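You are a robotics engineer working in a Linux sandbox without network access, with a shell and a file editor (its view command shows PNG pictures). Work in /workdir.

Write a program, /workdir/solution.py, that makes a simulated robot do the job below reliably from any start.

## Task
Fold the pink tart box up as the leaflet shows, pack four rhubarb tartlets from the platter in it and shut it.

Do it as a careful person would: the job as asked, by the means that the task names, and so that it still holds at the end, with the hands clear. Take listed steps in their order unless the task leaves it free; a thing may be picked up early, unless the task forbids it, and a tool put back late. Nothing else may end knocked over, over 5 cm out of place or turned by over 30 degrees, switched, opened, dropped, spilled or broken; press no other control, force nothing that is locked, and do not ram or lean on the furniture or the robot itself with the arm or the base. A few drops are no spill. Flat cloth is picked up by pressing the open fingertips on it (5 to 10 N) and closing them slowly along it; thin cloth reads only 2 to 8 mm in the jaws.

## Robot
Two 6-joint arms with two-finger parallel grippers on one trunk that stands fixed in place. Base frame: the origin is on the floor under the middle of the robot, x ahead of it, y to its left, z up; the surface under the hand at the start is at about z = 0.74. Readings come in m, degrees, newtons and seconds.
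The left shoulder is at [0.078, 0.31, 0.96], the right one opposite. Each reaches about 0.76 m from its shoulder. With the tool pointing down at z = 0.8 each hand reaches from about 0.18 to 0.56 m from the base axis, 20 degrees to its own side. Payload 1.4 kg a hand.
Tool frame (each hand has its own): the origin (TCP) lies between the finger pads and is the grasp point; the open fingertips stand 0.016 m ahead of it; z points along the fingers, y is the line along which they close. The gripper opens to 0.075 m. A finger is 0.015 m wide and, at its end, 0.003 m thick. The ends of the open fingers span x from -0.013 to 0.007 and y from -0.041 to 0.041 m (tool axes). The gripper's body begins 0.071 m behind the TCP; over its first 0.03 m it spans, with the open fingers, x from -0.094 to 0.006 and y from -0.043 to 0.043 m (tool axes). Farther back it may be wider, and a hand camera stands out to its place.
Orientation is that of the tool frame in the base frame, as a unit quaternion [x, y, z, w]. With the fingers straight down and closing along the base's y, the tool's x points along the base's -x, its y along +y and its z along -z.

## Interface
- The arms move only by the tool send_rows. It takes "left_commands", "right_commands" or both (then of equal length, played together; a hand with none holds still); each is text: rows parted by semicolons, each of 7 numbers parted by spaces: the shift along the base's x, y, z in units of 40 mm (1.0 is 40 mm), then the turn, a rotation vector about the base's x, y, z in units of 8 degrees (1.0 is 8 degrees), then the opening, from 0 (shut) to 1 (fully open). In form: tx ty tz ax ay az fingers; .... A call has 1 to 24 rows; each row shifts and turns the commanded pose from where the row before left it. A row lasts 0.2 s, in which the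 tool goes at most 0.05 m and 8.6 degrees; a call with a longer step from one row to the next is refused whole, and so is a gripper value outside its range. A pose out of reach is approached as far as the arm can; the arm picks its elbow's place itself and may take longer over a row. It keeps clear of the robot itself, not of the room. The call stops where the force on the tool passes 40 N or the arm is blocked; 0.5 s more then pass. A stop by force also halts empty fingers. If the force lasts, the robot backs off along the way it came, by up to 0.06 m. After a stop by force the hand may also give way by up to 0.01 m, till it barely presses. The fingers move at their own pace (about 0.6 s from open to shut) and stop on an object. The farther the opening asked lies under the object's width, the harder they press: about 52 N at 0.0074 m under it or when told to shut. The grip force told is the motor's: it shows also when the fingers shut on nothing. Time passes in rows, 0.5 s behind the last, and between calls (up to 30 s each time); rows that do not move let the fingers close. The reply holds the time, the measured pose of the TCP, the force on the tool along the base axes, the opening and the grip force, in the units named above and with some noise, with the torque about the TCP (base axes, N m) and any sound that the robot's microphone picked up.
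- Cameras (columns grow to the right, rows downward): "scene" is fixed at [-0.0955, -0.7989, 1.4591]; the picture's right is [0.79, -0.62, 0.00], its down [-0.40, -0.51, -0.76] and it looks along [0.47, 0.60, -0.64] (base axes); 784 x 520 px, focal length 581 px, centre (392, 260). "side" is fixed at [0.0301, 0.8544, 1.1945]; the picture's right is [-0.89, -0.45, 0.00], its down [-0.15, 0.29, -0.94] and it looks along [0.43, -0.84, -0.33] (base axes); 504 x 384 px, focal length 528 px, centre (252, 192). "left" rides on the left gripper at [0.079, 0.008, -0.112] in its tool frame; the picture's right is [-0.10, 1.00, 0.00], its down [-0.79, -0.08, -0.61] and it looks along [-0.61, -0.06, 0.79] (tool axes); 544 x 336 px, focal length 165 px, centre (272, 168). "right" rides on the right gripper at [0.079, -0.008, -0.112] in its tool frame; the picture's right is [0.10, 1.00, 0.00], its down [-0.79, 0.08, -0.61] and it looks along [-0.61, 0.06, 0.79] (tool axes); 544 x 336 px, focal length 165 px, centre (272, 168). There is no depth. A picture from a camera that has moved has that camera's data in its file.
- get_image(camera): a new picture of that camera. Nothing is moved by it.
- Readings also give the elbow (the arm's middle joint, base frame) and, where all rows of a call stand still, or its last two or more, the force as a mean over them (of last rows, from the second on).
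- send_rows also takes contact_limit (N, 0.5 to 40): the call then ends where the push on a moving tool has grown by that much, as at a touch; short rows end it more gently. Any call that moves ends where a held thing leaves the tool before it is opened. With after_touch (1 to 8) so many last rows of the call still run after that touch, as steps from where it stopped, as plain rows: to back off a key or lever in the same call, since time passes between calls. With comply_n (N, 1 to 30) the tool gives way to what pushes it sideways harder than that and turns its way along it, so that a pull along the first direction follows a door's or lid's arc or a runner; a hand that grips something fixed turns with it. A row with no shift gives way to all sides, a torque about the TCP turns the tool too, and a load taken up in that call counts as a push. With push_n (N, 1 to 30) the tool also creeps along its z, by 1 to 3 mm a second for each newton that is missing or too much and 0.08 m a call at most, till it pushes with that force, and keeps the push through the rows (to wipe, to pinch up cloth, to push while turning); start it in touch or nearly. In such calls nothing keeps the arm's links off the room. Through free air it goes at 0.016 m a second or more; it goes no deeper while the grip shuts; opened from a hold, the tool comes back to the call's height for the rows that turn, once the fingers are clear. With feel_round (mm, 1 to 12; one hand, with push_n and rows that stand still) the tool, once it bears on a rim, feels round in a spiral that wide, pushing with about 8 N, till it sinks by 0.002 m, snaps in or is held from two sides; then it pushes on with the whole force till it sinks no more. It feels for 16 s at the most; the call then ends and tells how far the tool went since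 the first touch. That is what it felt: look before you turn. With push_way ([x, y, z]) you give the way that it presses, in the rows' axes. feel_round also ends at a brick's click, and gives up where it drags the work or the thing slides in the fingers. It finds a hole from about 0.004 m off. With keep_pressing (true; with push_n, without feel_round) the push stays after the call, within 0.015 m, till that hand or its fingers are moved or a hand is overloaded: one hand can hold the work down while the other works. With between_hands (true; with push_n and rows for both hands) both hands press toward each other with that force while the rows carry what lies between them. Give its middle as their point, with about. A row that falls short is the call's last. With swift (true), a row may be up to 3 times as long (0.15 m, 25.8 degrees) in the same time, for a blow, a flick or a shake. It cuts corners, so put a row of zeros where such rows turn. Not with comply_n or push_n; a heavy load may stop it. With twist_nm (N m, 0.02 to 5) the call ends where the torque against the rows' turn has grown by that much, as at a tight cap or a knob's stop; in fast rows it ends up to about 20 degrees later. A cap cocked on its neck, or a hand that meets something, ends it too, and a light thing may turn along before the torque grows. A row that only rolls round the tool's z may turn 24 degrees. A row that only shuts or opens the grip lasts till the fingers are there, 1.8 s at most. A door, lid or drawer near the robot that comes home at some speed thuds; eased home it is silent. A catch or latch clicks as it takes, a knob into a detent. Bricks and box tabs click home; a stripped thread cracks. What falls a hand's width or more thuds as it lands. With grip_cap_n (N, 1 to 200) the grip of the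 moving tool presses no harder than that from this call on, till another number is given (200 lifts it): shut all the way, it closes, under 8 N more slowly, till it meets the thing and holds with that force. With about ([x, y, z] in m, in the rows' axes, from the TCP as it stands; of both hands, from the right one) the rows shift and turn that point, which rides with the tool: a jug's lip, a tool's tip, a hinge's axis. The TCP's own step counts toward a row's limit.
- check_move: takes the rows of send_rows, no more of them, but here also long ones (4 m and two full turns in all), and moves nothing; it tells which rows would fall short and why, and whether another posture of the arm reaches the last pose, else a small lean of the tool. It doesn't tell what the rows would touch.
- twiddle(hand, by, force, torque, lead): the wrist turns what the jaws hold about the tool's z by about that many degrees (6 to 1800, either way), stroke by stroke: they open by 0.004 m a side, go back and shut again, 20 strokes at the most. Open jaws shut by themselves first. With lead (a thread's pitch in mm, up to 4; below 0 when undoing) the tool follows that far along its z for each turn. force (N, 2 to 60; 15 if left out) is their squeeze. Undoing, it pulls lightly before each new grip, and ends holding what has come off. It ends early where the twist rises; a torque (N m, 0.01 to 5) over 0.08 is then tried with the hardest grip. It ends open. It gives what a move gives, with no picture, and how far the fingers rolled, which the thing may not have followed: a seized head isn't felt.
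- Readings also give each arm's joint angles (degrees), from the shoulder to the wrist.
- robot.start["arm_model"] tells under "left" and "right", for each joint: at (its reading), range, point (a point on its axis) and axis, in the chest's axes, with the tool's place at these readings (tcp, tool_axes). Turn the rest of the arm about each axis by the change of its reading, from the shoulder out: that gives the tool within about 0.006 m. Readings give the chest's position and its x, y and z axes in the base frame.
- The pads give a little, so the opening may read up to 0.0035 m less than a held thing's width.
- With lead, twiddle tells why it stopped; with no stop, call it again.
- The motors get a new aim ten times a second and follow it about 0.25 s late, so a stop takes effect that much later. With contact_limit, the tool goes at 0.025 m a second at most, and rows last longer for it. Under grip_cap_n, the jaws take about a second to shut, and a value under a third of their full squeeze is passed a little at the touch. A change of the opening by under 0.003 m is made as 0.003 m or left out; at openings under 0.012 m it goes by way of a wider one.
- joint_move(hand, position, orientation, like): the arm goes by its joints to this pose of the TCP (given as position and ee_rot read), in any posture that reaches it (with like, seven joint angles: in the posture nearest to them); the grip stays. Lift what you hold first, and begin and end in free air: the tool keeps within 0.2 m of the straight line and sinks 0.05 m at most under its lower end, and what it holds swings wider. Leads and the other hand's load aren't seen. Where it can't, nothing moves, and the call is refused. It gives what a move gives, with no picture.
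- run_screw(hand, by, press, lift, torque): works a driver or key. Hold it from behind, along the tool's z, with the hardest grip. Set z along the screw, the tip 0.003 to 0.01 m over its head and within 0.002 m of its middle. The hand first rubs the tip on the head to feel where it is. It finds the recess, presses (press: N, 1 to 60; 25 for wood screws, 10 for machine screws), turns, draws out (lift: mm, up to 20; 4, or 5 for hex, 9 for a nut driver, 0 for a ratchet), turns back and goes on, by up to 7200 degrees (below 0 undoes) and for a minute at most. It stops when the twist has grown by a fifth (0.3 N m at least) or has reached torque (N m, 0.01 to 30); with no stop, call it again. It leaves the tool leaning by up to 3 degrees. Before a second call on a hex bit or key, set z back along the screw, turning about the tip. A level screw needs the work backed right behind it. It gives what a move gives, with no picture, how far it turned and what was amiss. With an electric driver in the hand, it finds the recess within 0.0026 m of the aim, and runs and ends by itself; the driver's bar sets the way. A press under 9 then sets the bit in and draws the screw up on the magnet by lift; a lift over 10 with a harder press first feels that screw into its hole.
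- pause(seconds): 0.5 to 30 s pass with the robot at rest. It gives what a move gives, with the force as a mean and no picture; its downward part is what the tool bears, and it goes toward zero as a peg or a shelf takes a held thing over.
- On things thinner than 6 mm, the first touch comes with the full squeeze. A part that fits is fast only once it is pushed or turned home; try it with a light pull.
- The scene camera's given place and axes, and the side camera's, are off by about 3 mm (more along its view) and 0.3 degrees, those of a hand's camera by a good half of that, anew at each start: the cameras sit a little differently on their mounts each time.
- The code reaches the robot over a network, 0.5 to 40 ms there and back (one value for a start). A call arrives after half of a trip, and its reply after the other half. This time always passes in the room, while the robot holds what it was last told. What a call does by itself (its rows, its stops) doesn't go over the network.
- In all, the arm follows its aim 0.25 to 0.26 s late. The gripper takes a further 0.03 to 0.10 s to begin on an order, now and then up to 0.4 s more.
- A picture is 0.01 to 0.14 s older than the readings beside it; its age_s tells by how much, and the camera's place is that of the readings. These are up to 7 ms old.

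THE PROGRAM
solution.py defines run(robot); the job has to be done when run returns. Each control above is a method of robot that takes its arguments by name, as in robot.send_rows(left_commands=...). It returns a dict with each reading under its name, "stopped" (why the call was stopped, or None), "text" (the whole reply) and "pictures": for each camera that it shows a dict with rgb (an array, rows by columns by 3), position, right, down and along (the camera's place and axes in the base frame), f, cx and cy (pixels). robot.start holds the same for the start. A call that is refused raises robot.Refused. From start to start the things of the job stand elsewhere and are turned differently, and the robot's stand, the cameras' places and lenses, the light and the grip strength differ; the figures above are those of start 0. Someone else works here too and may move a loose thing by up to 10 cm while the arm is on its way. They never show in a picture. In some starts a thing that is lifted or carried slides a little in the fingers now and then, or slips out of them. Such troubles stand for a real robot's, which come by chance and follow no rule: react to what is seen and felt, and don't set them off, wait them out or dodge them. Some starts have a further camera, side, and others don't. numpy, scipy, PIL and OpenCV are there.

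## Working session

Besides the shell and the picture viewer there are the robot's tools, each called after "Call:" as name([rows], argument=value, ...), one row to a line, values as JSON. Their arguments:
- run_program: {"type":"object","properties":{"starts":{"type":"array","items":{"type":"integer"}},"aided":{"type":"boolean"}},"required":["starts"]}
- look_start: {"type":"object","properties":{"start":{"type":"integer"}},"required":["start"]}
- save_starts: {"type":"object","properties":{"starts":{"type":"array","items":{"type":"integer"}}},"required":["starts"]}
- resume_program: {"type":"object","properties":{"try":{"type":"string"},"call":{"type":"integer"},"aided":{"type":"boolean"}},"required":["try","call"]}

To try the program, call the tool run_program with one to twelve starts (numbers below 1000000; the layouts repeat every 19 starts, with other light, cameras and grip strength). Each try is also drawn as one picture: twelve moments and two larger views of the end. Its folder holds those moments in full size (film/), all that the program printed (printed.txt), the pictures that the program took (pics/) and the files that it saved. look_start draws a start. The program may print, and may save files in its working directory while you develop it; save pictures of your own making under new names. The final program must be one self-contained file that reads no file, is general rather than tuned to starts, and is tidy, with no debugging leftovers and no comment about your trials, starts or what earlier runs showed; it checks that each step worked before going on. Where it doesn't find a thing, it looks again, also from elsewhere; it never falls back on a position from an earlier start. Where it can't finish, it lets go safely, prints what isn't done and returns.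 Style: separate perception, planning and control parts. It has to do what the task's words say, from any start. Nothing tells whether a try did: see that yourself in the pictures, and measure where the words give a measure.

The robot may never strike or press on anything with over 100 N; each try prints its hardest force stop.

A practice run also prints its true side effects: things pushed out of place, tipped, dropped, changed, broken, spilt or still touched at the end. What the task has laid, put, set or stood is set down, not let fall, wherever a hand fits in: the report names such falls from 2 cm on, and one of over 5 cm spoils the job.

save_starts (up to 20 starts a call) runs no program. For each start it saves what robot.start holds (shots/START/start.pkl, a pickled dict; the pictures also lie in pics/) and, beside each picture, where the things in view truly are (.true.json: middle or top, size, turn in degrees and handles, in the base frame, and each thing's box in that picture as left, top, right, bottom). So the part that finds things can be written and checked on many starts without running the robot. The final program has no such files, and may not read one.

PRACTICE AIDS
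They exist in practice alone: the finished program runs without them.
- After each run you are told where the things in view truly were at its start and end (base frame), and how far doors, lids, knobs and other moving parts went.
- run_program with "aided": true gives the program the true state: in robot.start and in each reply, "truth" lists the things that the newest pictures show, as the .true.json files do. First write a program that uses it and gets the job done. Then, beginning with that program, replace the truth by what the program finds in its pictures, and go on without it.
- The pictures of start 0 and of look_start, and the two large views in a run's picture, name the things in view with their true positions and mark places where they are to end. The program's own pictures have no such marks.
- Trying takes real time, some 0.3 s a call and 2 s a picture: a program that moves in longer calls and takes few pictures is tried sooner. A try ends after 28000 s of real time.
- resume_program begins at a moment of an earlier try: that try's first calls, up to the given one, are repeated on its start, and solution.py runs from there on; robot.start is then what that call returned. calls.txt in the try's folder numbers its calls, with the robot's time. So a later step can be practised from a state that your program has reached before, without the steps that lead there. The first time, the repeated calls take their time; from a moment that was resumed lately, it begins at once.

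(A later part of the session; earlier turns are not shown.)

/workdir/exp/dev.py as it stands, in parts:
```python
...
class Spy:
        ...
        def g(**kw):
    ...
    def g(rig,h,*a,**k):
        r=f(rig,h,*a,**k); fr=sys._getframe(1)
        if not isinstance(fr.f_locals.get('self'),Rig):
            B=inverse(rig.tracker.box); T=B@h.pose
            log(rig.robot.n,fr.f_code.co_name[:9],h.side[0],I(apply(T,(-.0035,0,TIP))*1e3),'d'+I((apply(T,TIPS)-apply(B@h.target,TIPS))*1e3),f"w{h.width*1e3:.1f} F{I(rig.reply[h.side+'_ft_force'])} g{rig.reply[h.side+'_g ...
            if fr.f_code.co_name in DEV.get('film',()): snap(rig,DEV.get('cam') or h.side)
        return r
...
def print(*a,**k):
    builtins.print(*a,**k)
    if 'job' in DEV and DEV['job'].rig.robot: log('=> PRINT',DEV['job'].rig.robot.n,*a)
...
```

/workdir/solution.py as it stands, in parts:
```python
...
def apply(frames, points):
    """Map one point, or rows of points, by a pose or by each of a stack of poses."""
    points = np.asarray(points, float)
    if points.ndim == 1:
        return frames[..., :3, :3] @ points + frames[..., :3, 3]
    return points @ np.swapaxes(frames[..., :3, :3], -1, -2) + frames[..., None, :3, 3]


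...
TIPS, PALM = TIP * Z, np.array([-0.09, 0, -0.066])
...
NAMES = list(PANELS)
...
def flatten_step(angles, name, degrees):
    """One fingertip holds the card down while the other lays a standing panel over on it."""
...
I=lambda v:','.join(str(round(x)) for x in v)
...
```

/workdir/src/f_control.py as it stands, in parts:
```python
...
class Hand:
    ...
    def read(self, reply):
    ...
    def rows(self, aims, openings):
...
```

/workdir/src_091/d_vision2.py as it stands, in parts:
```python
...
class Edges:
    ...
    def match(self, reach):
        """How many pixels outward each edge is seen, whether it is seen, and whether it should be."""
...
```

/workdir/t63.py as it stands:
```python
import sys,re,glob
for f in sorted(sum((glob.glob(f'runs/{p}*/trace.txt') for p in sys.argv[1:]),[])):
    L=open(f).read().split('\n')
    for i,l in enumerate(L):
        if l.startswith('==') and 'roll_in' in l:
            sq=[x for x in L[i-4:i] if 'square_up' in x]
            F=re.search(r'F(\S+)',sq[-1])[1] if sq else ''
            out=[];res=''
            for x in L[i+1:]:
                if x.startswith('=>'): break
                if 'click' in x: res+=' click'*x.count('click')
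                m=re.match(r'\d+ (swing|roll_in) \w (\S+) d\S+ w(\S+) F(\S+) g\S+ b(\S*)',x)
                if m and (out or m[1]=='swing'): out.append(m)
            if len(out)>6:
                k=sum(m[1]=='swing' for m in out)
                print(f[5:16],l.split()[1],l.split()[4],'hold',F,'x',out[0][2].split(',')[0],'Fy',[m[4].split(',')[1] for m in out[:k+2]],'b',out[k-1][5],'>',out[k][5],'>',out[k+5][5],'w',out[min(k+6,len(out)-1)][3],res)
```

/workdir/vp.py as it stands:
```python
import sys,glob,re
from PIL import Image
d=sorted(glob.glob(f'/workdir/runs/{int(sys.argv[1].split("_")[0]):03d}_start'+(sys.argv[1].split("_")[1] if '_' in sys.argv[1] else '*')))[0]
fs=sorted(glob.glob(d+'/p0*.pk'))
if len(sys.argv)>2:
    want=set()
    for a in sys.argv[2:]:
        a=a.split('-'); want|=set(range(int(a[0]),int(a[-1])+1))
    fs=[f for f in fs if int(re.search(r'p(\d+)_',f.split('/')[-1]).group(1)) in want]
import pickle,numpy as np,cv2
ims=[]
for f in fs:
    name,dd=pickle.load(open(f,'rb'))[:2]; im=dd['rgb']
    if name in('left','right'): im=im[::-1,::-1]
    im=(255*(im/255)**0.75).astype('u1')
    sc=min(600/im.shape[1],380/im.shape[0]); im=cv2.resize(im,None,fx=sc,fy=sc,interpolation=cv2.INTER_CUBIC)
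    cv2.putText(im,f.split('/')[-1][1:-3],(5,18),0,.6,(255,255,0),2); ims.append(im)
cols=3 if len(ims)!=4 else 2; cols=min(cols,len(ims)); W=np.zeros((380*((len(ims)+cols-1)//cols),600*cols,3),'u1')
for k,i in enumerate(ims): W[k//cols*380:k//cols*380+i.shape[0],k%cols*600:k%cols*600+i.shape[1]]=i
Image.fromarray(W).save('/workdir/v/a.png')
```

```bash
cd /workdir && cp -r src src_092; awk '/CK fold_front/,0' runs/092_start47/trace.txt | grep -E '^=>|!|push_lid' | cut -c1-130 | head -48; ls runs/092_start47/p05[0-9]*scene* | tr '\n' ' ' | sed 's/runs.092_start47.//g'; python3 t63.py 092 | cut -c10-
```

```text
=> CK fold_front 259 509
=> 276 raise_panel near wing r0.0 b-3,-5,0 NW=33
=> 287 crease near wing r0.0 b-3,-5,0 NW=56
   ! 301 stopped row 15 (right hand): the arm was blocked (hand on something outside); the commanded pose is now the measured one
=> 309 raise_panel far wing r0.1 b-3,-5,0 FW=24
=> 324 crease far wing r0.1 b-2,-5,-1 FW=53
=> 340 raise_panel flap r0.0 b-2,-4,0 flap=32
=> 351 crease flap r0.0 b-2,-4,0 flap=59
=> 364 flatten near wing r0.0 b-2,-5,0 NW=86
=> 377 flatten far wing r0.0 b-2,-4,0 FW=86
=> 390 flatten far wing r0.1 b-2,-4,0 FW=91
=> CK fold_lid 390 732
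=> 399 move_box b-3,-5,0
=> 418 lift_back flap r0.0 b-2,-4,0
421 push_lid r -56,-73,182 d0,-9,-9 w0.0 F0,-3,-1 g43 b-1,-10,1 lid=15 
423 push_lid r -57,-266,80 d-1,2,-4 w0.0 F-2,0,2 g43 b-1,-10,1 lid=-0 bk=38 
=> 427 raise_back grip r0.1 b-3,-5,0
=> CK fold_back 428 823
=> 448 pack pick l-0.2 b-4,-6,-1 bk=38 top=85 in=94
   ! 452 stopped row 4 (left hand): the held thing left the tool; the commanded pose is now the measured one
=> 459 pack pick l-0.5 b-1,-7,-1
=> 471 pack pick l-0.5 b0,-10,-1
=> 484 pack pick l-0.5 b-3,-5,0
=> CK pack 489 941
497 push_lid r -1,-51,99 d25,-21,9 w0.0 F0,-5,4 g41 b1,-1,1 lid=40 bk=91 NB=91 
499 push_lid r -59,-267,76 d-3,2,-6 w0.0 F-2,2,2 g41 b1,-1,1 lid=18 bk=43 
=> 499 shut_lid grip r0.1 b1,-1,1 lid=18 bk=43
=> PRINT 499 shutting the lid: something is in the way of the lid
520 push_lid r -3,-52,100 d23,-22,10 w0.0 F-1,-4,3 g38 b2,1,1 lid=40 bk=91 
521 push_lid r -58,-221,136 d-2,1,-8 w0.0 F-1,1,1 g38 b-4,3,-1 lid=19 
=> 521 shut_lid grip r0.1 b-4,3,-1
=> PRINT 521 shutting the lid: something is in the way of the lid
541 push_lid r -5,-31,119 d21,-1,29 w0.0 F-2,-5,13 g40 b24,9,9 lid=41 NW=84 bk=91 
542 push_lid r -59,-205,148 d-3,2,-7 w0.0 F-2,2,1 g40 b13,3,3 lid=20 
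=> 542 shut_lid grip r0.1 b13,3,3 NW=83
=> PRINT 542 shutting the lid: something is in the way of the lid
564 push_lid r -15,-33,121 d11,-2,31 w0.0 F-3,-6,13 g43 b10,2,4 lid=41 bk=91 
565 push_lid r -57,-208,148 d-1,0,-6 w0.0 F-2,2,1 g43 b6,0,2 NW=82 lid=20 
=> 565 shut_lid grip r0.1 b6,0,2
=> PRINT 565 shutting the lid: something is in the way of the lid
587 push_lid r -10,-54,102 d16,-23,11 w0.0 F-1,-3,3 g43 b2,-1,1 lid=40 bk=91 
588 push_lid r -59,-229,132 d-3,2,-9 w0.0 F-2,0,0 g42 b2,-1,1 lid=20 
=> 588 shut_lid grip r0.3 b2,-1,1
=> PRINT 588 shutting the lid: something is in the way of the lid
609 push_lid r -10,-57,103 d16,-26,12 w0.0 F0,-3,3 g40 b0,-4,1 lid=40 bk=91 
610 push_lid r -57,-223,139 d-1,1,-7 w0.0 F-2,2,2 g40 b0,-4,1 lid=20 
=> 610 shut_lid grip r0.3 b0,-4,1
=> PRINT 610 shutting the lid: something is in the way of the lid
p0504_scene.pk p0511_scene.pk p0526_scene.pk p0532_scene.pk p0549_scene.pk p0555_scene.pk p0572_scene.pk p0578_scene.pk p0593_scene.pk 32 261 l0.2 hold 1,1,17 x 33 Fy ['4', '2', '1'] b 0,-7,0 > 0,-7,0 > 2,-9,-1 w 14.1  click click
33 227 l0.2 hold 2,0,18 x 33 Fy ['5', '2', '2'] b 5,1,0 > 5,1,0 > 5,0,-1 w 14.4  click click
34 282 l0.1 hold 0,1,17 x 30 Fy ['5', '1', '2'] b 1,-6,0 > 1,-6,0 > 2,-7,-1 w 15.0  click click
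35 275 l0.4 hold -2,-1,17 x -34 Fy ['4', '1', '2'] b 3,-5,0 > 3,-5,0 > 2,-6,1 w 13.4  click click
39 261 l0.1 hold 2,-1,19 x 29 Fy ['4', '2', '1'] b -1,-8,0 > -1,-8,0 > 1,-10,-1 w 15.9 
39 305 l0.2 hold 2,1,18 x 34 Fy ['4', '0', '1'] b 2,-6,1 > 2,-6,1 > 4,-7,0 w 11.5  click click
40 255 l0.1 hold -2,0,17 x 31 Fy ['6', '1', '2'] b 3,-6,0 > 3,-6,0 > 3,-8,0 w 13.7  click click
41 239 l0.2 hold 0,1,20 x 33 Fy ['5', '2', '2'] b -5,-6,0 > -5,-6,0 > -6,-7,-1 w 14.6  click click
42 287 l0.2 hold 0,1,19 x 34 Fy ['5', '2', '2'] b -3,-4,0 > -2,-4,0 > -2,-6,-1 w 13.6  click click
43 285 l0.2 hold 0,0,18 x 49 Fy ['5', '1', '1'] b 2,-5,0 > 2,-5,0 > 4,-7,-1 w 13.6  click click
44 293 l0.2 hold 2,0,16 x 33 Fy ['5', '2', '2'] b -1,-8,0 > -1,-8,0 > -2,-9,0 w 13.5  click click
46 299 l0.1 hold 0,2,20 x 28 Fy ['4', '3', '1'] b -1,-7,-1 > 0,-7,-1 > 1,-9,-2 w 11.2  click click
47 235 l0.1 hold 0,1,17 x 29 Fy ['6', '2', '1'] b -4,-5,-1 > -4,-5,-1 > -2,-7,-2 w 13.6  click click
```

```bash
cd /workdir && awk '/CK fold_back/,/=> 499/' runs/092_start47/trace.txt | grep -vE 'travel' | cut -c1-110 | sed -n '1,62p'; ls runs/092_start47/p0{48,49,50}[0-9]* | tr '\n' ' ' | sed 's/runs.092_start47.//g'; python3 vp.py 92_47 488 495 510 504
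```

```text
=> CK fold_back 428 823
432 LOOK ri 86 e-3,-6,-1  
== 438 pack pick l-0.2 398,-62,19
441 pack l 121,261,17 d-3,0,-1 w75.1 F0,0,1 g0 b-5,-5,-1 
441 pack l 121,261,17 d0,0,0 w75.1 F0,0,1 g0 b-5,-5,-1 
442 pack l 120,261,15 d-1,0,-2 w47.9 F-1,1,3 g3 b-5,-5,-1 
443 pack l 122,261,75 d-1,0,-4 w47.9 F1,1,-2 g2 b-5,-5,-1 
444 pack l 40,-40,79 d1,0,0 w47.9 F-2,4,-3 g2 b-5,-5,-1 
445 LOOK le 78 e-1,-7,-1  
   T 446 rhub 447,-90,755 tilt 1
446 pack l 39,-37,11 d-1,3,0 w47.9 F-1,-1,1 g2 b-4,-6,-1 
447 pack l 39,-38,71 d0,1,-8 w64.9 F0,0,-1 g0 b-4,-6,-1 
=> 448 pack pick l-0.2 b-4,-6,-1 bk=38 top=85 in=94
== 448 pack pick l-0.5 396,-61,19
451 pack l 62,196,16 d0,1,-1 w75.1 F0,0,1 g0 b-4,-6,-1 
451 pack l 62,196,16 d0,0,0 w75.1 F0,0,1 g0 b-4,-6,-1 
   ! 452 stopped row 4 (left hand): the held thing left the tool; the commanded pose is now the measured one
453 pack l 61,196,14 d0,-1,0 w45.2 F1,0,4 g6 b-4,-6,-1 
454 pack l 61,196,74 d-2,1,-4 w45.2 F0,0,-2 g5 b-4,-6,-1 
455 pack l -33,-38,79 d1,-2,1 w45.2 F-4,4,-1 g5 b-4,-6,-1 
456 LOOK le 82 e2,-7,-1  
   T 457 rhub 374,-111,756 tilt 1
457 pack l -35,-37,11 d-1,-1,1 w45.2 F0,0,0 g5 b-1,-7,-1 
458 pack l -35,-39,76 d-1,-2,-2 w64.9 F0,2,-1 g0 b-1,-7,-1 
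=> 459 pack pick l-0.5 b-1,-7,-1
== 459 pack pick l-0.5 393,-61,19
464 pack l 56,326,15 d-2,1,-2 w75.1 F0,-1,1 g0 b-1,-7,-1 
464 pack l 56,326,15 d0,0,0 w75.1 F0,-1,1 g0 b-1,-7,-1 
465 pack l 56,326,15 d1,0,0 w47.9 F1,-1,3 g2 b-1,-7,-1 
466 pack l 58,326,77 d0,1,-1 w47.9 F0,2,-2 g3 b-1,-7,-1 
467 pack l 37,31,79 d2,-2,1 w47.9 F-3,4,-1 g2 b-1,-7,-1 
468 LOOK le 78 e3,-9,-1  
   T 469 rhub 414,-23,755 tilt 0
469 pack l 34,33,10 d-1,0,1 w47.9 F0,1,2 g3 b0,-10,-1 
470 pack l 34,31,74 d-1,-1,-4 w64.9 F0,1,-2 g0 b0,-10,-1 
=> 471 pack pick l-0.5 b0,-10,-1
== 471 pack pick l-0.5 392,-59,19
474 pack l -4,257,16 d-2,0,0 w75.1 F0,0,2 g0 b0,-10,-1 
474 pack l -4,257,16 d0,0,0 w75.1 F0,0,2 g0 b0,-10,-1 
475 pack l -5,257,15 d-1,1,-2 w47.9 F0,0,2 g4 b0,-10,-1 
476 pack l -3,257,77 d0,0,-1 w47.9 F0,2,-2 g3 b0,-10,-1 
477 pack l -34,32,79 d1,-1,1 w47.9 F-3,3,0 g3 b0,-10,-1 
481 LOOK le 52,79 e-1,-5,0 fr90-4 
   T 482 rhub 358,-47,755 tilt 0
482 pack l -34,34,10 d0,1,0 w47.9 F-2,1,2 g3 b-3,-5,0 
483 pack l -34,34,73 d1,2,-5 w64.9 F-1,-1,-1 g0 b-3,-5,0 
=> 484 pack pick l-0.5 b-3,-5,0
488 LOOK ri 89 e-1,-5,-1  
=> CK pack 489 941
== 489 hold stop l0.2 396,-63,19
492 LOOK le 74 e1,-3,-1  
493 hold l -45,97,32 d0,1,-1 w0.0 F-2,1,2 g12 b1,-4,0 
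== 493 shut_lid grip r0.1 394,-65,19
495 LOOK ri 67 e3,-7,0  
497 push_lid r -1,-51,99 d25,-21,9 w0.0 F0,-5,4 g41 b1,-1,1 lid=40 bk=91 NB=91 
499 push_lid r -59,-267,76 d-3,2,-6 w0.0 F-2,2,2 g41 b1,-1,1 lid=18 bk=43 
=> 499 shut_lid grip r0.1 b1,-1,1 lid=18 bk=43
p0480_scene.pk p0481_side.pk p0484_left.pk p0488_right.pk p0489_right.pk p0492_left.pk p0495_right.pk p0502_left.pk p0503_right.pk p0504_scene.pk p0505_side.pk p0509_left.pk 
```

View /workdir/v/a.png

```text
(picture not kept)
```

```bash
cd /workdir && cat > t66.py <<'E'
import sys,re,glob
for f in sorted(sum((glob.glob(f'runs/{p}*/trace.txt') for p in sys.argv[1:]),[])):
    st={}; out=[]; on=None
    for l in open(f):
        for k,v in re.findall(r'(\w+)=(-?\d+)',l): st[k]=int(v)
        if l.startswith('==') and 'flatten' in l: on='NW' if 'near' in l else 'FW'; rows=[]; tag=l.split()[5]
        m=re.match(r'\d+ flatten \w \S+ d(\S+) w(\S+) F\S+ g(\d+)',l)
        if on and m: rows.append((st[on],m[1],m[2],m[3]))
        if on and l.startswith('=>'):
            if rows: out.append(f'{on[0]}{tag[0]} {rows[0][0]}>{st[on]} d{rows[0][1]} g{rows[0][3]}')
            on=None
    if out: print(f[6:8]+f[14:16],' | '.join(out))
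E
python3 t66.py 091 092; awk '/== 351 flatten/,/=> 364/' runs/092_start47/trace.txt | cut -c1-100
```

```text
9130 Nr 141>81 d-7,-2,0 g1 | Nr 150>89 d-4,-1,0 g0 | Fr 154>89 d1,2,-2 g0
9133 Nr 133>76 d-7,-1,0 g2 | Nr 145>85 d-5,0,1 g0 | Fr 148>85 d1,2,-3 g1 | Fr 148>88 d0,3,-4 g0
9137 Nr 149>86 d-6,-2,-1 g1 | Fr 148>86 d4,3,-2 g0
9138 Nr 150>86 d-7,-2,-1 g1 | Fr 154>89 d1,2,-1 g0
9141 Nr 129>74 d-9,-3,-1 g3 | Nr 149>87 d-4,-1,0 g0 | Fr 142>82 d4,1,-2 g1 | Fr 149>88 d-1,3,-2 g0
9145 Nr 140>81 d-8,-1,0 g1 | Nr 154>91 d-5,-3,-1 g0 | Fr 142>82 d4,1,-2 g2 | Fr 152>89 d3,1,-1 g0
9148 Nr 137>79 d-8,0,0 g3 | Nr 144>85 d-6,0,0 g0 | Fr 151>87 d1,1,-2 g1
9150 Nr 122>70 d-8,-3,0 g4 | Nr 144>84 d-7,-2,0 g1 | Nr 151>89 d-6,-4,-1 g0 | Fr 151>87 d1,1,-1 g0
9155 Nr 133>76 d-8,-4,0 g2 | Nr 147>86 d-6,-3,0 g0 | Fr 147>85 d3,3,0 g0 | Fr 154>91 d4,2,1 g0
9232 Nr 124>71 d-9,-3,-1 g4 | Nr 141>82 d-6,1,-1 g1 | Nr 149>88 d-5,1,-1 g0 | Fr 120>67 d1,-1,-3 g2 | Fr 121>69 d0,4,-3 g2 | Fr 149>86 d3,-1,-1 g0
9233 Nr 131>75 d-10,-2,0 g4 | Nr 151>88 d-6,-1,-1 g0 | Fr 130>74 d0,0,-1 g4 | Fr 143>84 d1,2,-1 g1 | Fr 154>91 d2,-1,-1 g0
9234 Nr 121>69 d-10,-4,0 g1 | Nr 146>85 d-6,-1,0 g0 | Fr 147>85 d5,4,0 g0 | Fr 150>89 d5,2,0 g0
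9235 Nr 139>80 d-9,0,-2 g2 | Nr 147>87 d-6,-3,-1 g0 | Fr 149>86 d1,1,-1 g0
9239 Nr 143>83 d-8,-3,-1 g2 | Nr 148>88 d-4,-2,0 g0 | Fr 146>84 d2,2,-1 g1 | Fr 151>89 d3,1,0 g0
9240 Nr 146>84 d-6,-1,-1 g0 | Nr 153>90 d-2,1,-1 g0 | Fr 154>89 d2,1,-2 g0
9241 Nr 142>82 d-7,0,0 g1 | Nr 149>88 d-4,-3,0 g0 | Fr 149>86 d1,2,-1 g1
9242 Nr 142>82 d-7,-2,-1 g1 | Nr 152>89 d-4,0,-1 g0 | Fr 153>89 d2,2,-1 g0
9243 Nr 138>79 d-8,-2,-1 g2 | Nr 148>87 d-5,-3,0 g0 | Fr 144>83 d1,1,-1 g1 | Fr 154>91 d3,0,-1 g1
9244 Nr 134>77 d-9,-3,-1 g3 | Nr 147>86 d-5,-1,0 g0 | Fr 146>84 d3,1,-1 g1 | Fr 145>86 d2,3,-2 g0
9246 Nr 144>83 d-6,-2,0 g0 | Nr 152>90 d-3,0,0 g0 | Fr 146>84 d1,3,-2 g2 | Fr 144>85 d0,5,-3 g0 | Fr 151>90 d4,3,0 g0
9247 Nr 149>86 d-7,-3,-1 g1 | Fr 149>86 d3,2,-1 g0 | Fr 153>91 d3,2,0 g0
== 351 flatten near wing r0.0 342,-190,17
352 travel r -75,-227,74 d0,1,0 w74.8 F2,-1,1 g0 b-2,-4,0 
353 LOOK ri 88 e-2,-5,0 FW53-4 
354 press r -76,-227,10 d-1,1,-2 w74.8 F1,1,0 g0 b-3,-4,0 
354 press r -76,-227,10 d0,0,0 w74.8 F1,1,0 g0 b-3,-4,0 
355 press r -75,-227,3 d0,1,2 w74.5 F0,-1,5 g0 b-3,-4,0 
356 press r -76,-227,3 d0,0,-1 w74.5 F-1,0,13 g0 b-3,-4,0 
357 flatten r -54,-230,3 d-7,-3,-1 w19.4 F2,-1,14 g1 b-4,-5,0 NW=149 
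359 flatten r -81,-228,8 d-7,0,0 w74.1 F0,-2,18 g0 b-4,-5,0 NW=86 
360 let_off r -82,-228,9 d-1,0,1 w74.5 F-2,-1,7 g0 b-4,-5,0 
361 let_off r -83,-227,80 d-2,1,-3 w74.8 F0,0,-2 g0 b-4,-5,0 
364 LOOK riscsi 94 e0,-5,0 FW53-4 
=> 364 flatten near wing r0.0 b-2,-5,0 NW=86
```

```bash
cd /workdir; grep -ohE '(NW|FW|NB|FB|NF|FF)=1[5-9][0-9]' runs/*/trace.txt | sed 's/^.//' | sort | uniq -c | tr -s ' \n' ' '
```

```text
 1 B=151 1 B=152 1 B=153 2 B=155 13 B=157 40 B=158 25 B=159 2 B=160 1 F=151 1 F=153 1 F=154 7 F=155 4 F=156 16 F=157 29 F=158 4 F=159 7 W=150 7 W=151 11 W=152 8 W=153 8 W=154 2 W=155 1 W=158 
```

```bash
cd /workdir && awk '/== [0-9]+ flatten/,/=> [0-9]+ flatten/' runs/092_start32/trace.txt | grep -E 'flatten|LOOK|F-?[0-9],-?[0-9],1[0-9]' | cut -c1-100; python3 - <<'E'
import sys; sys.path.insert(0,'/workdir')
from solution import *
st=flatten_step({n:0 for n in NAMES},'near wing',161).strokes[0]
for t,w in zip(st.way,st.widths): builtins.print(I(apply(t,TIPS)*1e3), round(w*1e3), round(np.degrees(np.arctan2(-t[0,2],-t[2,2]))),end=' | ')
E
```

```text
== 367 flatten near wing r0.0 370,-175,7
369 LOOK ri 87 e2,-4,0 FW55-5 
373 press r -74,-230,4 d0,-1,-1 w74.3 F0,0,12 g0 b1,-4,0 
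374 flatten r -54,-233,5 d-9,-3,-1 w20.4 F3,-2,15 g4 b3,-3,1 NW=124 
376 flatten r -84,-232,10 d-11,-1,1 w74.3 F0,-2,16 g0 b3,-3,1 NW=71 
381 LOOK riscsi 92 e2,-3,0  
=> 381 flatten near wing r0.0 b1,-3,0 NW=71
== 381 flatten near wing r0.1 373,-175,8
384 LOOK ri 84 e4,-4,-1  
388 flatten r -53,-201,5 d-6,1,-1 w21.7 F4,-1,14 g1 b3,-4,-1 NW=141 
390 flatten r -83,-201,9 d-8,1,0 w74.2 F0,0,15 g0 b3,-4,-1 NW=82 
395 LOOK riscsi 93 e2,-3,0  
=> 395 flatten near wing r0.1 b1,-4,0 NW=82
== 395 flatten near wing r0.1 373,-175,8
397 LOOK ri 88 e1,-2,0  
400 press r -78,-231,4 d-1,1,-1 w74.6 F1,-2,10 g0 b1,-2,0 
401 flatten r -54,-231,4 d-5,1,-1 w19.3 F2,-1,14 g0 b0,-2,0 NW=149 
403 flatten r -85,-230,9 d-8,1,0 w74.3 F0,1,15 g0 b0,-2,0 NW=88 
408 LOOK riscsi 92 e2,-3,0  
=> 408 flatten near wing r0.1 b1,-3,0 NW=88
== 408 flatten far wing r0.0 372,-175,8
411 LOOK ri 88 e-1,-3,0  
414 press r 76,-227,2 d-1,1,-2 w74.6 F4,-1,13 g0 b-2,-3,0 
415 flatten r 49,-228,1 d1,-1,-3 w19.5 F1,1,9 g2 b-4,-2,-2 FW=120 
417 flatten r 77,-229,7 d1,-2,0 w74.6 F1,1,12 g0 b-5,-3,-2 FW=67 
422 LOOK riscsi 93 e2,-4,0  
=> 422 flatten far wing r0.0 b2,-4,0 FW=67
== 422 flatten far wing r0.0 368,-174,6
425 LOOK ri 88 e2,-3,0  
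428 press r 75,-228,2 d-1,0,-2 w74.8 F1,-1,10 g0 b1,-3,0 
429 flatten r 47,-224,2 d0,4,-3 w19.7 F2,0,8 g2 b-3,0,-3 FW=121 
431 flatten r 76,-224,7 d2,4,0 w74.6 F0,0,13 g0 b-3,0,-3 FW=69 
436 LOOK riscsi 93 e2,-4,0  
=> 436 flatten far wing r0.0 b2,-4,0
== 436 flatten far wing r0.1 363,-171,3
439 LOOK ri 88 e1,-4,0  
444 flatten r 48,-224,3 d3,-1,-1 w21.8 F0,2,10 g0 b1,-4,0 FW=149 
446 flatten r 75,-226,8 d2,-3,0 w74.3 F1,1,11 g0 b0,-5,0 FW=86 
451 LOOK riscsi 94 e2,-4,0  
=> 451 flatten far wing r0.1 b2,-4,0 FW=86
-76,-232,4 75 4 | -75,-232,9 75 12 | -61,-232,12 50 24 | -59,-232,12 47 27 | -57,-232,12 43 30 | -55,-232,12 39 32 | -53,-232,11 34 33 | -51,-232,10 30 34 | -49,-232,8 25 32 | -47,-232,6 20 27 | 
```

```bash
cd /workdir && awk '/== [0-9]+ roll_in/,/=> [0-9]+ roll_in/' runs/092_start39/trace.txt | cut -c1-110 | grep -v travel | head -40; grep -B8 -m1 "== 261 roll_in" runs/092_start39/trace.txt | cut -c1-100 | head -8
```

```text
== 261 roll_in front l0.1 339,-221,17
263 LOOK le 91 e1,-7,0 top1+4 
264 roll_in l 32,107,49 d1,1,-1 w75.0 F0,2,2 g0 b-1,-8,0 
264 roll_in l 32,107,49 d0,0,0 w75.0 F0,2,2 g0 b-1,-8,0 
265 swing l 29,67,71 d-1,-3,5 w75.0 F-2,4,1 g0 b-1,-8,0 FF=90 fr=87 FB=94 NB=94 
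266 roll_in l 28,68,70 d-1,-2,2 w75.0 F1,2,1 g0 b-1,-8,0 
267 roll_in l 26,74,62 d-5,-7,9 w43.0 F0,1,1 g0 b1,-9,-1 fr=90 FB=98 NB=96 
268 roll_in l 26,73,45 d-4,-6,2 w35.0 F-2,4,4 g1 b1,-10,-1 top=6 in=86 
269 roll_in l 26,72,39 d-4,-7,1 w31.3 F-3,5,4 g2 b1,-10,-1 top=9 in=105 
270 roll_in l 26,70,31 d-4,-8,3 w31.5 F-3,6,5 g2 b1,-10,-1 in=120 
   ! 271 stopped row 7 (left hand): the held thing left the tool; the commanded pose is now the measured one
273 roll_in l 27,73,13 d-4,-8,1 w23.9 F-1,3,6 g3 b1,-10,-1 in=136 top=20 NF=91 
274 roll_in l 26,77,-1 d-5,-10,-8 w15.9 F0,2,8 g34 b1,-10,-1 in=129 top=41 
275 roll_in l 26,78,-1 d-5,-9,-8 w15.4 F-1,5,10 g56 b1,-11,-1 
276 roll_in l 24,80,63 d-3,0,-7 w75.0 F1,-1,0 g0 b1,-11,-1 in=77 top=19 fr=52 
=> 276 roll_in front l0.1 b1,-11,-1 in=77 top=19 FF=90 FB=99 NB=97 F=92 N=92
== 305 roll_in front l0.2 337,-227,15
307 LOOK le 75 e4,-5,1 in72+15 top18-11 fr45+10 
308 roll_in l 36,108,51 d1,0,0 w75.0 F0,1,2 g0 b2,-6,1 
308 roll_in l 36,108,51 d0,0,0 w75.0 F0,1,2 g0 b2,-6,1 
309 swing l 34,65,75 d-1,-6,7 w75.0 F-1,4,0 g0 b2,-6,1 FF=90 fr=90 
310 roll_in l 32,66,74 d-2,-2,2 w75.0 F0,0,2 g0 b2,-6,1 
311 roll_in l 31,74,62 d-4,-8,8 w43.0 F0,1,1 g1 b4,-7,0 FB=94 NB=91 
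312 roll_in l 30,78,39 d-6,-3,-5 w36.1 F-1,3,2 g1 b4,-7,0 top=22 in=88 fr=84 
   ! 313 stopped row 9 (left hand): the held thing left the tool; the commanded pose is now the measured one
315 roll_in l 29,79,37 d-7,0,-7 w32.0 F0,5,3 g1 b4,-7,0 top=16 in=109 fr=79 F=92 
316 roll_in l 29,73,29 d-7,-5,-7 w31.5 F-1,5,2 g1 b4,-7,0 in=114 top=21 fr=88 
317 roll_in l 27,76,9 d-8,-6,-13 w23.5 F-2,5,4 g2 b4,-7,0 in=132 fr=90 top=26 
   ! 318 stopped row 3 (left hand): the held thing left the tool; the commanded pose is now the measured one
320 roll_in l 26,83,3 d-9,-4,-18 w11.5 F1,-1,8 g6 b3,-8,0 in=123 top=53 
321 roll_in l 26,84,2 d-9,-3,-19 w8.5 F2,-1,6 g42 b3,-8,0 top=56 
322 seat l 32,81,13 d-4,-7,-2 w15.9 F1,-1,12 g2 b3,-8,0 in=119 top=50 
323 let_off r 2,-92,42 d1,0,1 w74.5 F-3,0,8 g0 b3,-8,0 
324 let_off r 1,-95,112 d0,-3,-4 w75.0 F0,0,-2 g0 b3,-8,0 N=88 
325 seat l 33,83,13 d-4,-5,-2 w8.3 F0,0,11 g56 b3,-9,0 in=122 top=57 F=90 
326 seat l 33,81,12 d0,-2,-1 w11.7 F-1,0,9 g0 b2,-11,-1 in=103 top=76 FB=92 
   ! 327 heard click, click
327 seat l 33,78,11 d0,-3,-1 w12.2 F0,1,8 g0 b1,-13,-2 in=95 top=85 
328 seat l 31,76,10 d-2,-2,-1 w12.2 F0,0,8 g0 b1,-15,-2 in=91 top=88 N=89 
329 roll_in l 30,72,11 d-1,-5,1 w32.0 F0,1,3 g0 b0,-12,-3 
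255 hold l 92,22,35 d6,-1,2 w2.1 F3,-4,4 g57 b5,-7,0 
256 travel r 0,-85,102 d0,0,0 w75.0 F0,0,2 g0 b5,-7,0 
257 LOOK ri 84 e4,-6,0 top1+4 
258 square_up r -9,-84,59 d0,1,0 w75.0 F1,0,1 g0 b2,-7,0 
258 square_up r -9,-84,59 d0,0,0 w75.0 F1,0,1 g0 b2,-7,0 
259 square_up r 3,-84,45 d3,1,3 w74.7 F-3,0,6 g0 b2,-7,0 N=92 
260 square_up r 2,-87,43 d-1,-3,-2 w74.5 F2,-1,19 g0 b2,-7,0 
261 let_go l 78,58,84 d-3,-2,-9 w32.0 F3,-4,0 g0 b2,-7,0 
```

```bash
cd /workdir && for f in runs/092*/trace.txt; do echo -n "${f:14:2} "; grep -E '^[0-9]+ pack ' $f | awk '{w=substr($6,2)+0; if (w<60) printf "%.0f%s ", w, $8; else if (w<66) printf "| "}'; echo; done; grep -B6 -A1 "not in the jaws" runs/092_start{34,41}/trace.txt | cut -c29-130
```

```text
32 49g2 49g2 49g2 49g2 | 48g3 48g4 48g3 48g3 | 49g2 49g3 49g2 49g2 | 48g3 48g3 48g2 48g3 | 
33 48g3 48g3 48g3 48g3 | 47g3 47g3 47g3 47g2 | 48g3 48g2 48g3 48g2 | 46g7 46g4 46g4 46g4 | 
34 49g2 49g3 49g2 49g2 | 45g0 45g0 46g4 46g5 46g4 46g5 | 48g3 48g3 48g3 48g3 | 46g4 46g4 46g4 46g4 | 
35 47g5 47g4 47g3 47g4 | 48g8 47g3 47g3 47g3 | 46g6 46g4 46g5 46g4 | 47g3 47g3 47g3 47g3 | 
39 46g3 46g4 46g4 46g4 | 48g2 48g2 48g2 48g2 | 46g6 46g3 46g3 46g4 | 46g5 46g3 46g3 46g3 | 
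40 48g3 48g2 48g3 48g2 | 46g5 45g5 45g5 45g4 | 48g4 48g2 48g3 48g3 | 47g5 47g4 47g4 47g3 | 
41 46g5 46g4 46g4 46g4 | 47g4 44g0 48g3 48g2 48g3 48g3 | 46g6 46g5 46g4 46g4 | 48g2 48g2 48g2 48g2 | 
42 48g2 48g2 48g2 48g2 | 48g2 48g3 48g3 48g2 | 46g6 46g3 46g3 46g3 | 46g6 46g4 46g3 46g5 | 
43 48g3 48g3 48g2 48g3 | 47g3 47g3 47g2 47g3 | 48g8 47g3 47g4 47g4 | 48g7 47g4 47g4 47g4 | 
44 48g4 48g3 48g3 48g3 | 48g8 47g4 47g3 47g4 | 48g3 48g3 48g3 48g2 | 47g3 47g3 47g3 47g3 | 
46 47g3 47g3 47g3 47g3 | 46g2 46g3 46g3 46g3 | 48g2 48g3 48g2 48g3 | 46g5 46g4 46g4 46g3 | 
47 48g3 48g2 48g2 48g2 | 45g6 45g5 45g5 45g5 | 48g2 48g3 48g2 48g3 | 48g4 48g3 48g3 48g3 | 
14 pack l 276,262,31 d-4,-9,12 w74.9 F0,-1,4 g0 b1,-2,0 
16 pack l 278,271,18 d0,0,0 w74.9 F-3,0,1 g0 b1,-2,0 
  T 517 rhub 476,198,760 tilt 0
17 pack l 280,271,18 d2,0,0 w45.1 F-3,-1,1 g0 b1,-2,0 
18 pack l 278,275,75 d-2,3,-5 w45.1 F-1,1,0 g0 b1,-2,0 
> 518 pack pick l-0.1 b1,-2,0
> PRINT 518 packing tartlet 2: the tartlet is not in the jaws
22 LOOK leriscsi 93 e2,-2,0  

32 pack l 303,371,18 d0,0,0 w74.9 F-2,-1,-2 g0 b-2,-2,-1 
33 pack l 306,371,26 d4,0,9 w46.8 F4,2,-1 g4 b-2,-2,-1 
  T 534 rhub 594,275,760 tilt 0
  ! 534 stopped row 7 (left hand): the held thing left the tool; the commanded pose is now the measure
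35 pack l 300,373,61 d-3,1,-20 w44.2 F-5,0,-1 g0 b-2,-2,-1 
> 535 pack pick l-0.1 b-2,-2,-1
> PRINT 535 packing tartlet 2: the tartlet is not in the jaws
36 withdraw l 291,374,34 d-9,1,-26 w44.2 F3,1,0 g0 b-2,-2,-1 
```

```bash
cd /workdir; grep -h -B1 -A1 " withdraw \| travel " runs/09[12]*/trace.txt >/dev/null; python3 - <<'E'
import glob,re
for f in sorted(glob.glob('/workdir/runs/09[12]*/calls.txt')):
    C=[l.split() for l in open(f)]
    T=open(f.replace('calls','trace')).read().split('\n')
    for i,c in enumerate(C):
        if 'joint_move' in c:
            n=int(c[0]); rows=[k for k,l in enumerate(T) if l.startswith(f'{n} ')]
            if rows:
                k=rows[0]; side=T[k].split()[2]
                prev=[l for l in T[:k] if re.match(rf'\d+ \w+ {side} ',l)][-1]
                a,b=(list(map(int,l.split()[3].split(','))) for l in (prev,T[k]))
                print(f[20]+f[27:29],f'{float(c[1])-float(C[i-1][1]):.1f}s',[y-x for x,y in zip(a,b)],end='; ')
E
echo; awk '/== [0-9]+ roll_in/,/seat/' runs/092_start{33,44}/trace.txt | grep roll_in | cut -c1-90 | tail -19
```

```text
aal 1.6s [-2, -3, 1]; aal 1.5s [2, 31, 3]; aal 1.6s [193, 151, -3]; aal 0.8s [0, 0, 0]; aal 0.7s [-1, 1, -1]; aal 0.7s [0, -1, -1]; aal 0.8s [0, 0, 0]; aal 1.5s [0, 36, -1]; aal 1.6s [376, 157, 7]; aal 0.7s [-1, -1, 1]; aal 0.7s [2, -1, 1]; aal 0.7s [-4, -1, -1]; aal 0.8s [-1, 0, 0]; aal 0.8s [1, -1, 2]; aal 0.7s [-1, 1, 0]; aal 0.8s [1, 0, 3]; aal 0.7s [0, 1, 0]; aal 0.7s [-12, -2, 0]; aal 0.7s [-1, 0, 0]; aal 0.7s [-1, 1, -2]; aal 0.7s [-1, 0, -1]; aal 0.8s [1, -1, 0]; aal 0.7s [-1, 0, 0]; aal 0.7s [2, 0, 2]; aal 0.8s [0, 0, 0]; aal 0.9s [0, 0, -1]; aal 0.7s [-1, 1, -2]; aal 0.9s [5, 0, 1]; aal 1.5s [5, 1, 1]; aal 1.5s [15, 6, -2]; aal 1.7s [-31, -30, 0]; aal 2.5s [3, 5, -2]; aal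 0.7s [24, 3, 4]; aal 1.4s [-5, 3, 2]; aal 0.7s [-1, 1, 1]; aal 2.0s [-10, 9, 1]; aal 0.8s [1, 0, 1]; aal 2.4s [-4, -1, 0]; aal 0.7s [36, -1, 3]; aal 0.9s [4, 2, 1]; aal 1.4s [0, 1, 2]; aal 0.8s [1, 2, 1]; aal 1.5s [-2, 20, -1]; aal 1.8s [-3, -3, 0]; aal 1.7s [-2, 25, 2]; aal 0.8s [49, 44, -1]; aal 1.4s [11, 6, -3]; aal 0.7s [38, -69, -1]; aal 0.7s [-1, 2, 0]; aal 1.7s [-1, -4, 0]; aal 0.8s [-204, -6, 2]; aal 0.8s [0, -1, 0]; aal 0.7s [1, 1, 0]; aal 0.9s [3, -2, 2]; aal 1.6s [-7, -7, 9]; aal 1.3s [1, 0, 1]; aal 0.8s [0, 1, 1]; aal 1.7s [13, -2, -1]; aal 1.7s [135, 94, -2]; aal 1.5s [15, 9, -1]; aal 0.7s [-93, -6, 0]; aal 1.2s [0, 0, 0]; aal 0.7s [-5, 1, 1]; aal 0.8s [4, 5, -1]; aal 0.7s [11, 4, 3]; aal 1.5s [8, 5, -2]; aal 0.7s [8, -3, 1]; aal 0.7s [0, -1, 0]; aal 4.9s [5, -3, 0]; aal 1.6s [-89, -35, -1]; aal 0.7s [10, -1, 13]; aal 0.7s [-2, 0, 0]; aal 1.0s [0, 0, 0]; aal 0.7s [-7, 5, -1]; aal 0.7s [-3, 0, -2]; aal 0.8s [0, 0, 0]; aal 1.8s [-15, -5, 0]; aal 0.7s [287, 2, -1]; aal 1.1s [0, 0, 0]; aal 0.7s [-4, 3, 0]; aal 0.7s [-19, -1, 4]; aal 0.8s [1, -1, 0]; aal 0.9s [3, -3, 1]; aal 1.9s [18, -20, 18]; aal 0.9s [7, 0, 2]; aal 1.8s [41, -31, 19]; aal 0.7s [-2, 1, -2]; aal 0.8s [1, 0, 0]; aal 0.9s [7, -1, 3]; aal 2.0s [24, -35, 24]; aal 0.9s [3, 1, 2]; aal 1.4s [-5, 2, 7]; aal 1.6s [10, 1, -1]; aal 0.7s [-69, -130, 0]; aal 1.1s [1, 0, 1]; aal 0.8s [0, -1, -1]; 
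233 roll_in l 32,69,70 d-2,-2,3 w75.0 F0,2,2 g0 b5,1,0 
234 roll_in l 31,77,60 d-4,-5,6 w42.9 F0,2,1 g1 b5,0,-1 FB=96 
235 roll_in l 32,79,44 d-3,-2,0 w34.2 F0,2,0 g2 b5,0,-1 top=8 in=93 
236 roll_in l 31,77,40 d-5,-2,-1 w30.6 F-2,5,5 g3 b5,0,-1 top=10 in=108 
237 roll_in l 31,75,34 d-5,-3,3 w30.6 F-3,7,6 g2 b5,0,-1 in=119 
238 roll_in l 30,77,19 d-5,-4,4 w24.9 F-3,7,8 g5 b5,0,-1 in=137 top=14 
239 roll_in l 30,83,15 d-6,-4,8 w14.4 F0,3,13 g18 b5,0,-1 FF=90 in=131 top=37 NF=90 
240 roll_in l 29,86,13 d-6,-1,6 w8.7 F-1,5,11 g38 b5,0,-1 in=124 top=54 
== 293 roll_in front l0.2 385,-193,13
296 roll_in l 35,113,42 d0,5,-9 w74.7 F0,3,1 g0 b-1,-8,0 fr=44 
297 roll_in l 37,108,51 d0,0,0 w74.7 F0,0,-2 g0 b-1,-8,0 
299 roll_in l 33,68,71 d-1,-3,3 w75.0 F0,2,2 g1 b-1,-8,0 
300 roll_in l 31,73,60 d-4,-9,7 w42.6 F0,2,1 g1 b-2,-9,0 fr=90 bk=1 
301 roll_in l 31,75,46 d-5,-6,1 w35.7 F1,2,-1 g1 b-2,-9,0 top=5 in=89 fr=87 F=92 
302 roll_in l 30,71,41 d-6,-8,1 w31.8 F-2,6,5 g1 b-2,-9,0 top=8 in=101 fr=90 
303 roll_in l 30,70,33 d-5,-9,3 w31.2 F-3,6,6 g2 b-2,-9,0 in=118 
306 roll_in l 30,72,17 d-5,-9,3 w23.1 F-2,6,8 g5 b-2,-9,0 in=139 top=14 FB=94 
307 roll_in l 30,76,15 d-5,-11,8 w13.5 F-2,1,16 g10 b-2,-9,0 FF=90 in=129 top=41 NF=90 
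308 roll_in l 30,79,13 d-5,-8,6 w8.4 F1,1,12 g48 b-2,-9,0 in=124 top=54 
```

```bash
cd /workdir && grep -B9 "518 pack l" runs/092_start34/trace.txt | cut -c1-100 | head -6; cat src/d_vision4.py; sed -n '/def tartlets(/,$p' src/d_vision6.py; python3 vp.py 92_34 513
```

```text
510 pack l 36,-42,72 d-1,1,-8 w65.3 F0,-1,-1 g0 b1,-2,0 
=> 511 pack pick l-0.1 b1,-2,0 bk=38
== 511 pack pick l-0.1 330,-196,23
   T 512 rhub 462,180,760 tilt 0
512 travel l 279,271,77 d-2,0,-3 w74.9 F3,0,-1 g0 b1,-2,0 
514 pack l 276,262,31 d-4,-9,12 w74.9 F0,-1,4 g0 b1,-2,0 
TART_RADIUS, TART_HEIGHT, PLATTER = 0.0275, 0.023, 0.008


class Plan:
    """A grid over a level rectangle, onto which pictures are rectified."""

    def __init__(self, low, high, step):
        self.low, self.step = np.array(low[:2]), step
        axes = [np.arange(a, b, step) for a, b in zip(low[:2], high[:2])]
        self.points = np.stack(np.meshgrid(*axes), -1)

    def pixels(self, picture, frame, height):
        """Where a picture shows each grid point at a height, and whether it does."""
        points = np.dstack([self.points, np.full(self.points.shape[:2], height)])
        pixels = np.clip(picture.project(points, frame), -9, 9999)
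        return pixels, picture.shows(pixels)

    def disc(self, radius, hole=-1.0):
        span = np.arange(-int(radius / self.step), int(radius / self.step) + 1) * self.step
        distance = np.hypot(*np.meshgrid(span, span))
        return ((distance <= radius) & (distance > hole)).astype(np.uint8)

    def mean(self, image, radius, hole=-1.0):
        """The mean over a disc or ring round each grid point."""
        disc = self.disc(radius, hole)
        return cv2.filter2D(image.astype(np.float32), -1, disc / disc.sum(), borderType=cv2.BORDER_CONSTANT)

    def around(self, image, radius):
        """The sorted values at twelve places on a circle round each grid point."""
        image = cv2.blur(image, (3, 3))
        steps = [np.round(radius / self.step * heading(degrees)[:2]).astype(int) for degrees in range(0, 360, 30)]
        return np.sort([np.roll(image, step, (0, 1)) for step in steps], 0)


def find_tartlets(picture, frame, base, low=(0.1, -0.6), high=(0.8, 0.6)):
    """Middles of the bottoms of the tartlets that stand at a height: red sticks in a ring of pastry."""
    plan = Plan(low, high, 0.0015)
    pixels, shown = plan.pixels(picture, frame, base + TART_HEIGHT)
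    pink, yellow = sample(picture.pink, pixels), sample(picture.yellow, pixels)
    sticks = plan.mean(pink, 0.015) - plan.around(pink, 0.0235)[-3]
    crust = plan.around(yellow - np.maximum(pink, 0), 0.0245)[2]
    rim = plan.mean(yellow, 0.0265, 0.0225) - plan.mean(yellow, 0.0325, 0.0285)
    likely = shown & (sticks > 0.06) & (crust > 0.05) & (rim > 0.025)
    score = likely * (np.minimum(sticks, 0.1) + 0.2 * sticks + rim)
    found = []
    while score.max() > 0.19:
        centre = plan.points.reshape(-1, 2)[score.argmax()]
        found.append([*centre, base])
        score[length(plan.points - centre) < 0.045] = 0
    return np.reshape(found, (-1, 3))


def is_taken(picture, frame, spot):
    """Whether something other than card shows where a tartlet on a spot would have its top."""
    plan = Plan(spot - 0.018, spot + 0.018, 0.002)
    pixels, shown = plan.pixels(picture, frame, spot[2] + TART_HEIGHT)
    return (shown & (sample(picture.card, pixels) < -0.5)).mean() > 0.15


def in_box(box, point):
    return (np.abs(apply(inverse(box), point)[:2]) < (SIDE_X, END_Y)).all()


def tart_distance(points, spots):
    """Distance of points from the nearest of some tartlets."""
    offsets = points[..., None, :] - spots
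    beside = np.maximum(length(offsets[..., :2]) - TART_RADIUS, 0)
    return np.hypot(beside, np.maximum(offsets[..., 2] - TART_HEIGHT, 0)).min(-1, initial=1.0)


    def tartlets(self, pictures):
        """The tartlets outside the box on which at least two pictures agree, the best seen first."""
        seen = np.array([tartlet for view in self.views(pictures) for tartlet in find_tartlets(*view, TABLE + PLATTER)
                         if not in_box(self.tracker.box, tartlet)])
        found = []
        while len(seen):
            same = length(seen[:, None] - seen) < 0.018
            group = same[same.sum(1).argmax()]
            if group.sum() < 2:
                break
            found.append(np.median(seen[group], 0))
            seen = seen[length(seen - found[-1]) > 0.045]
        return np.reshape(found, (-1, 3))
```

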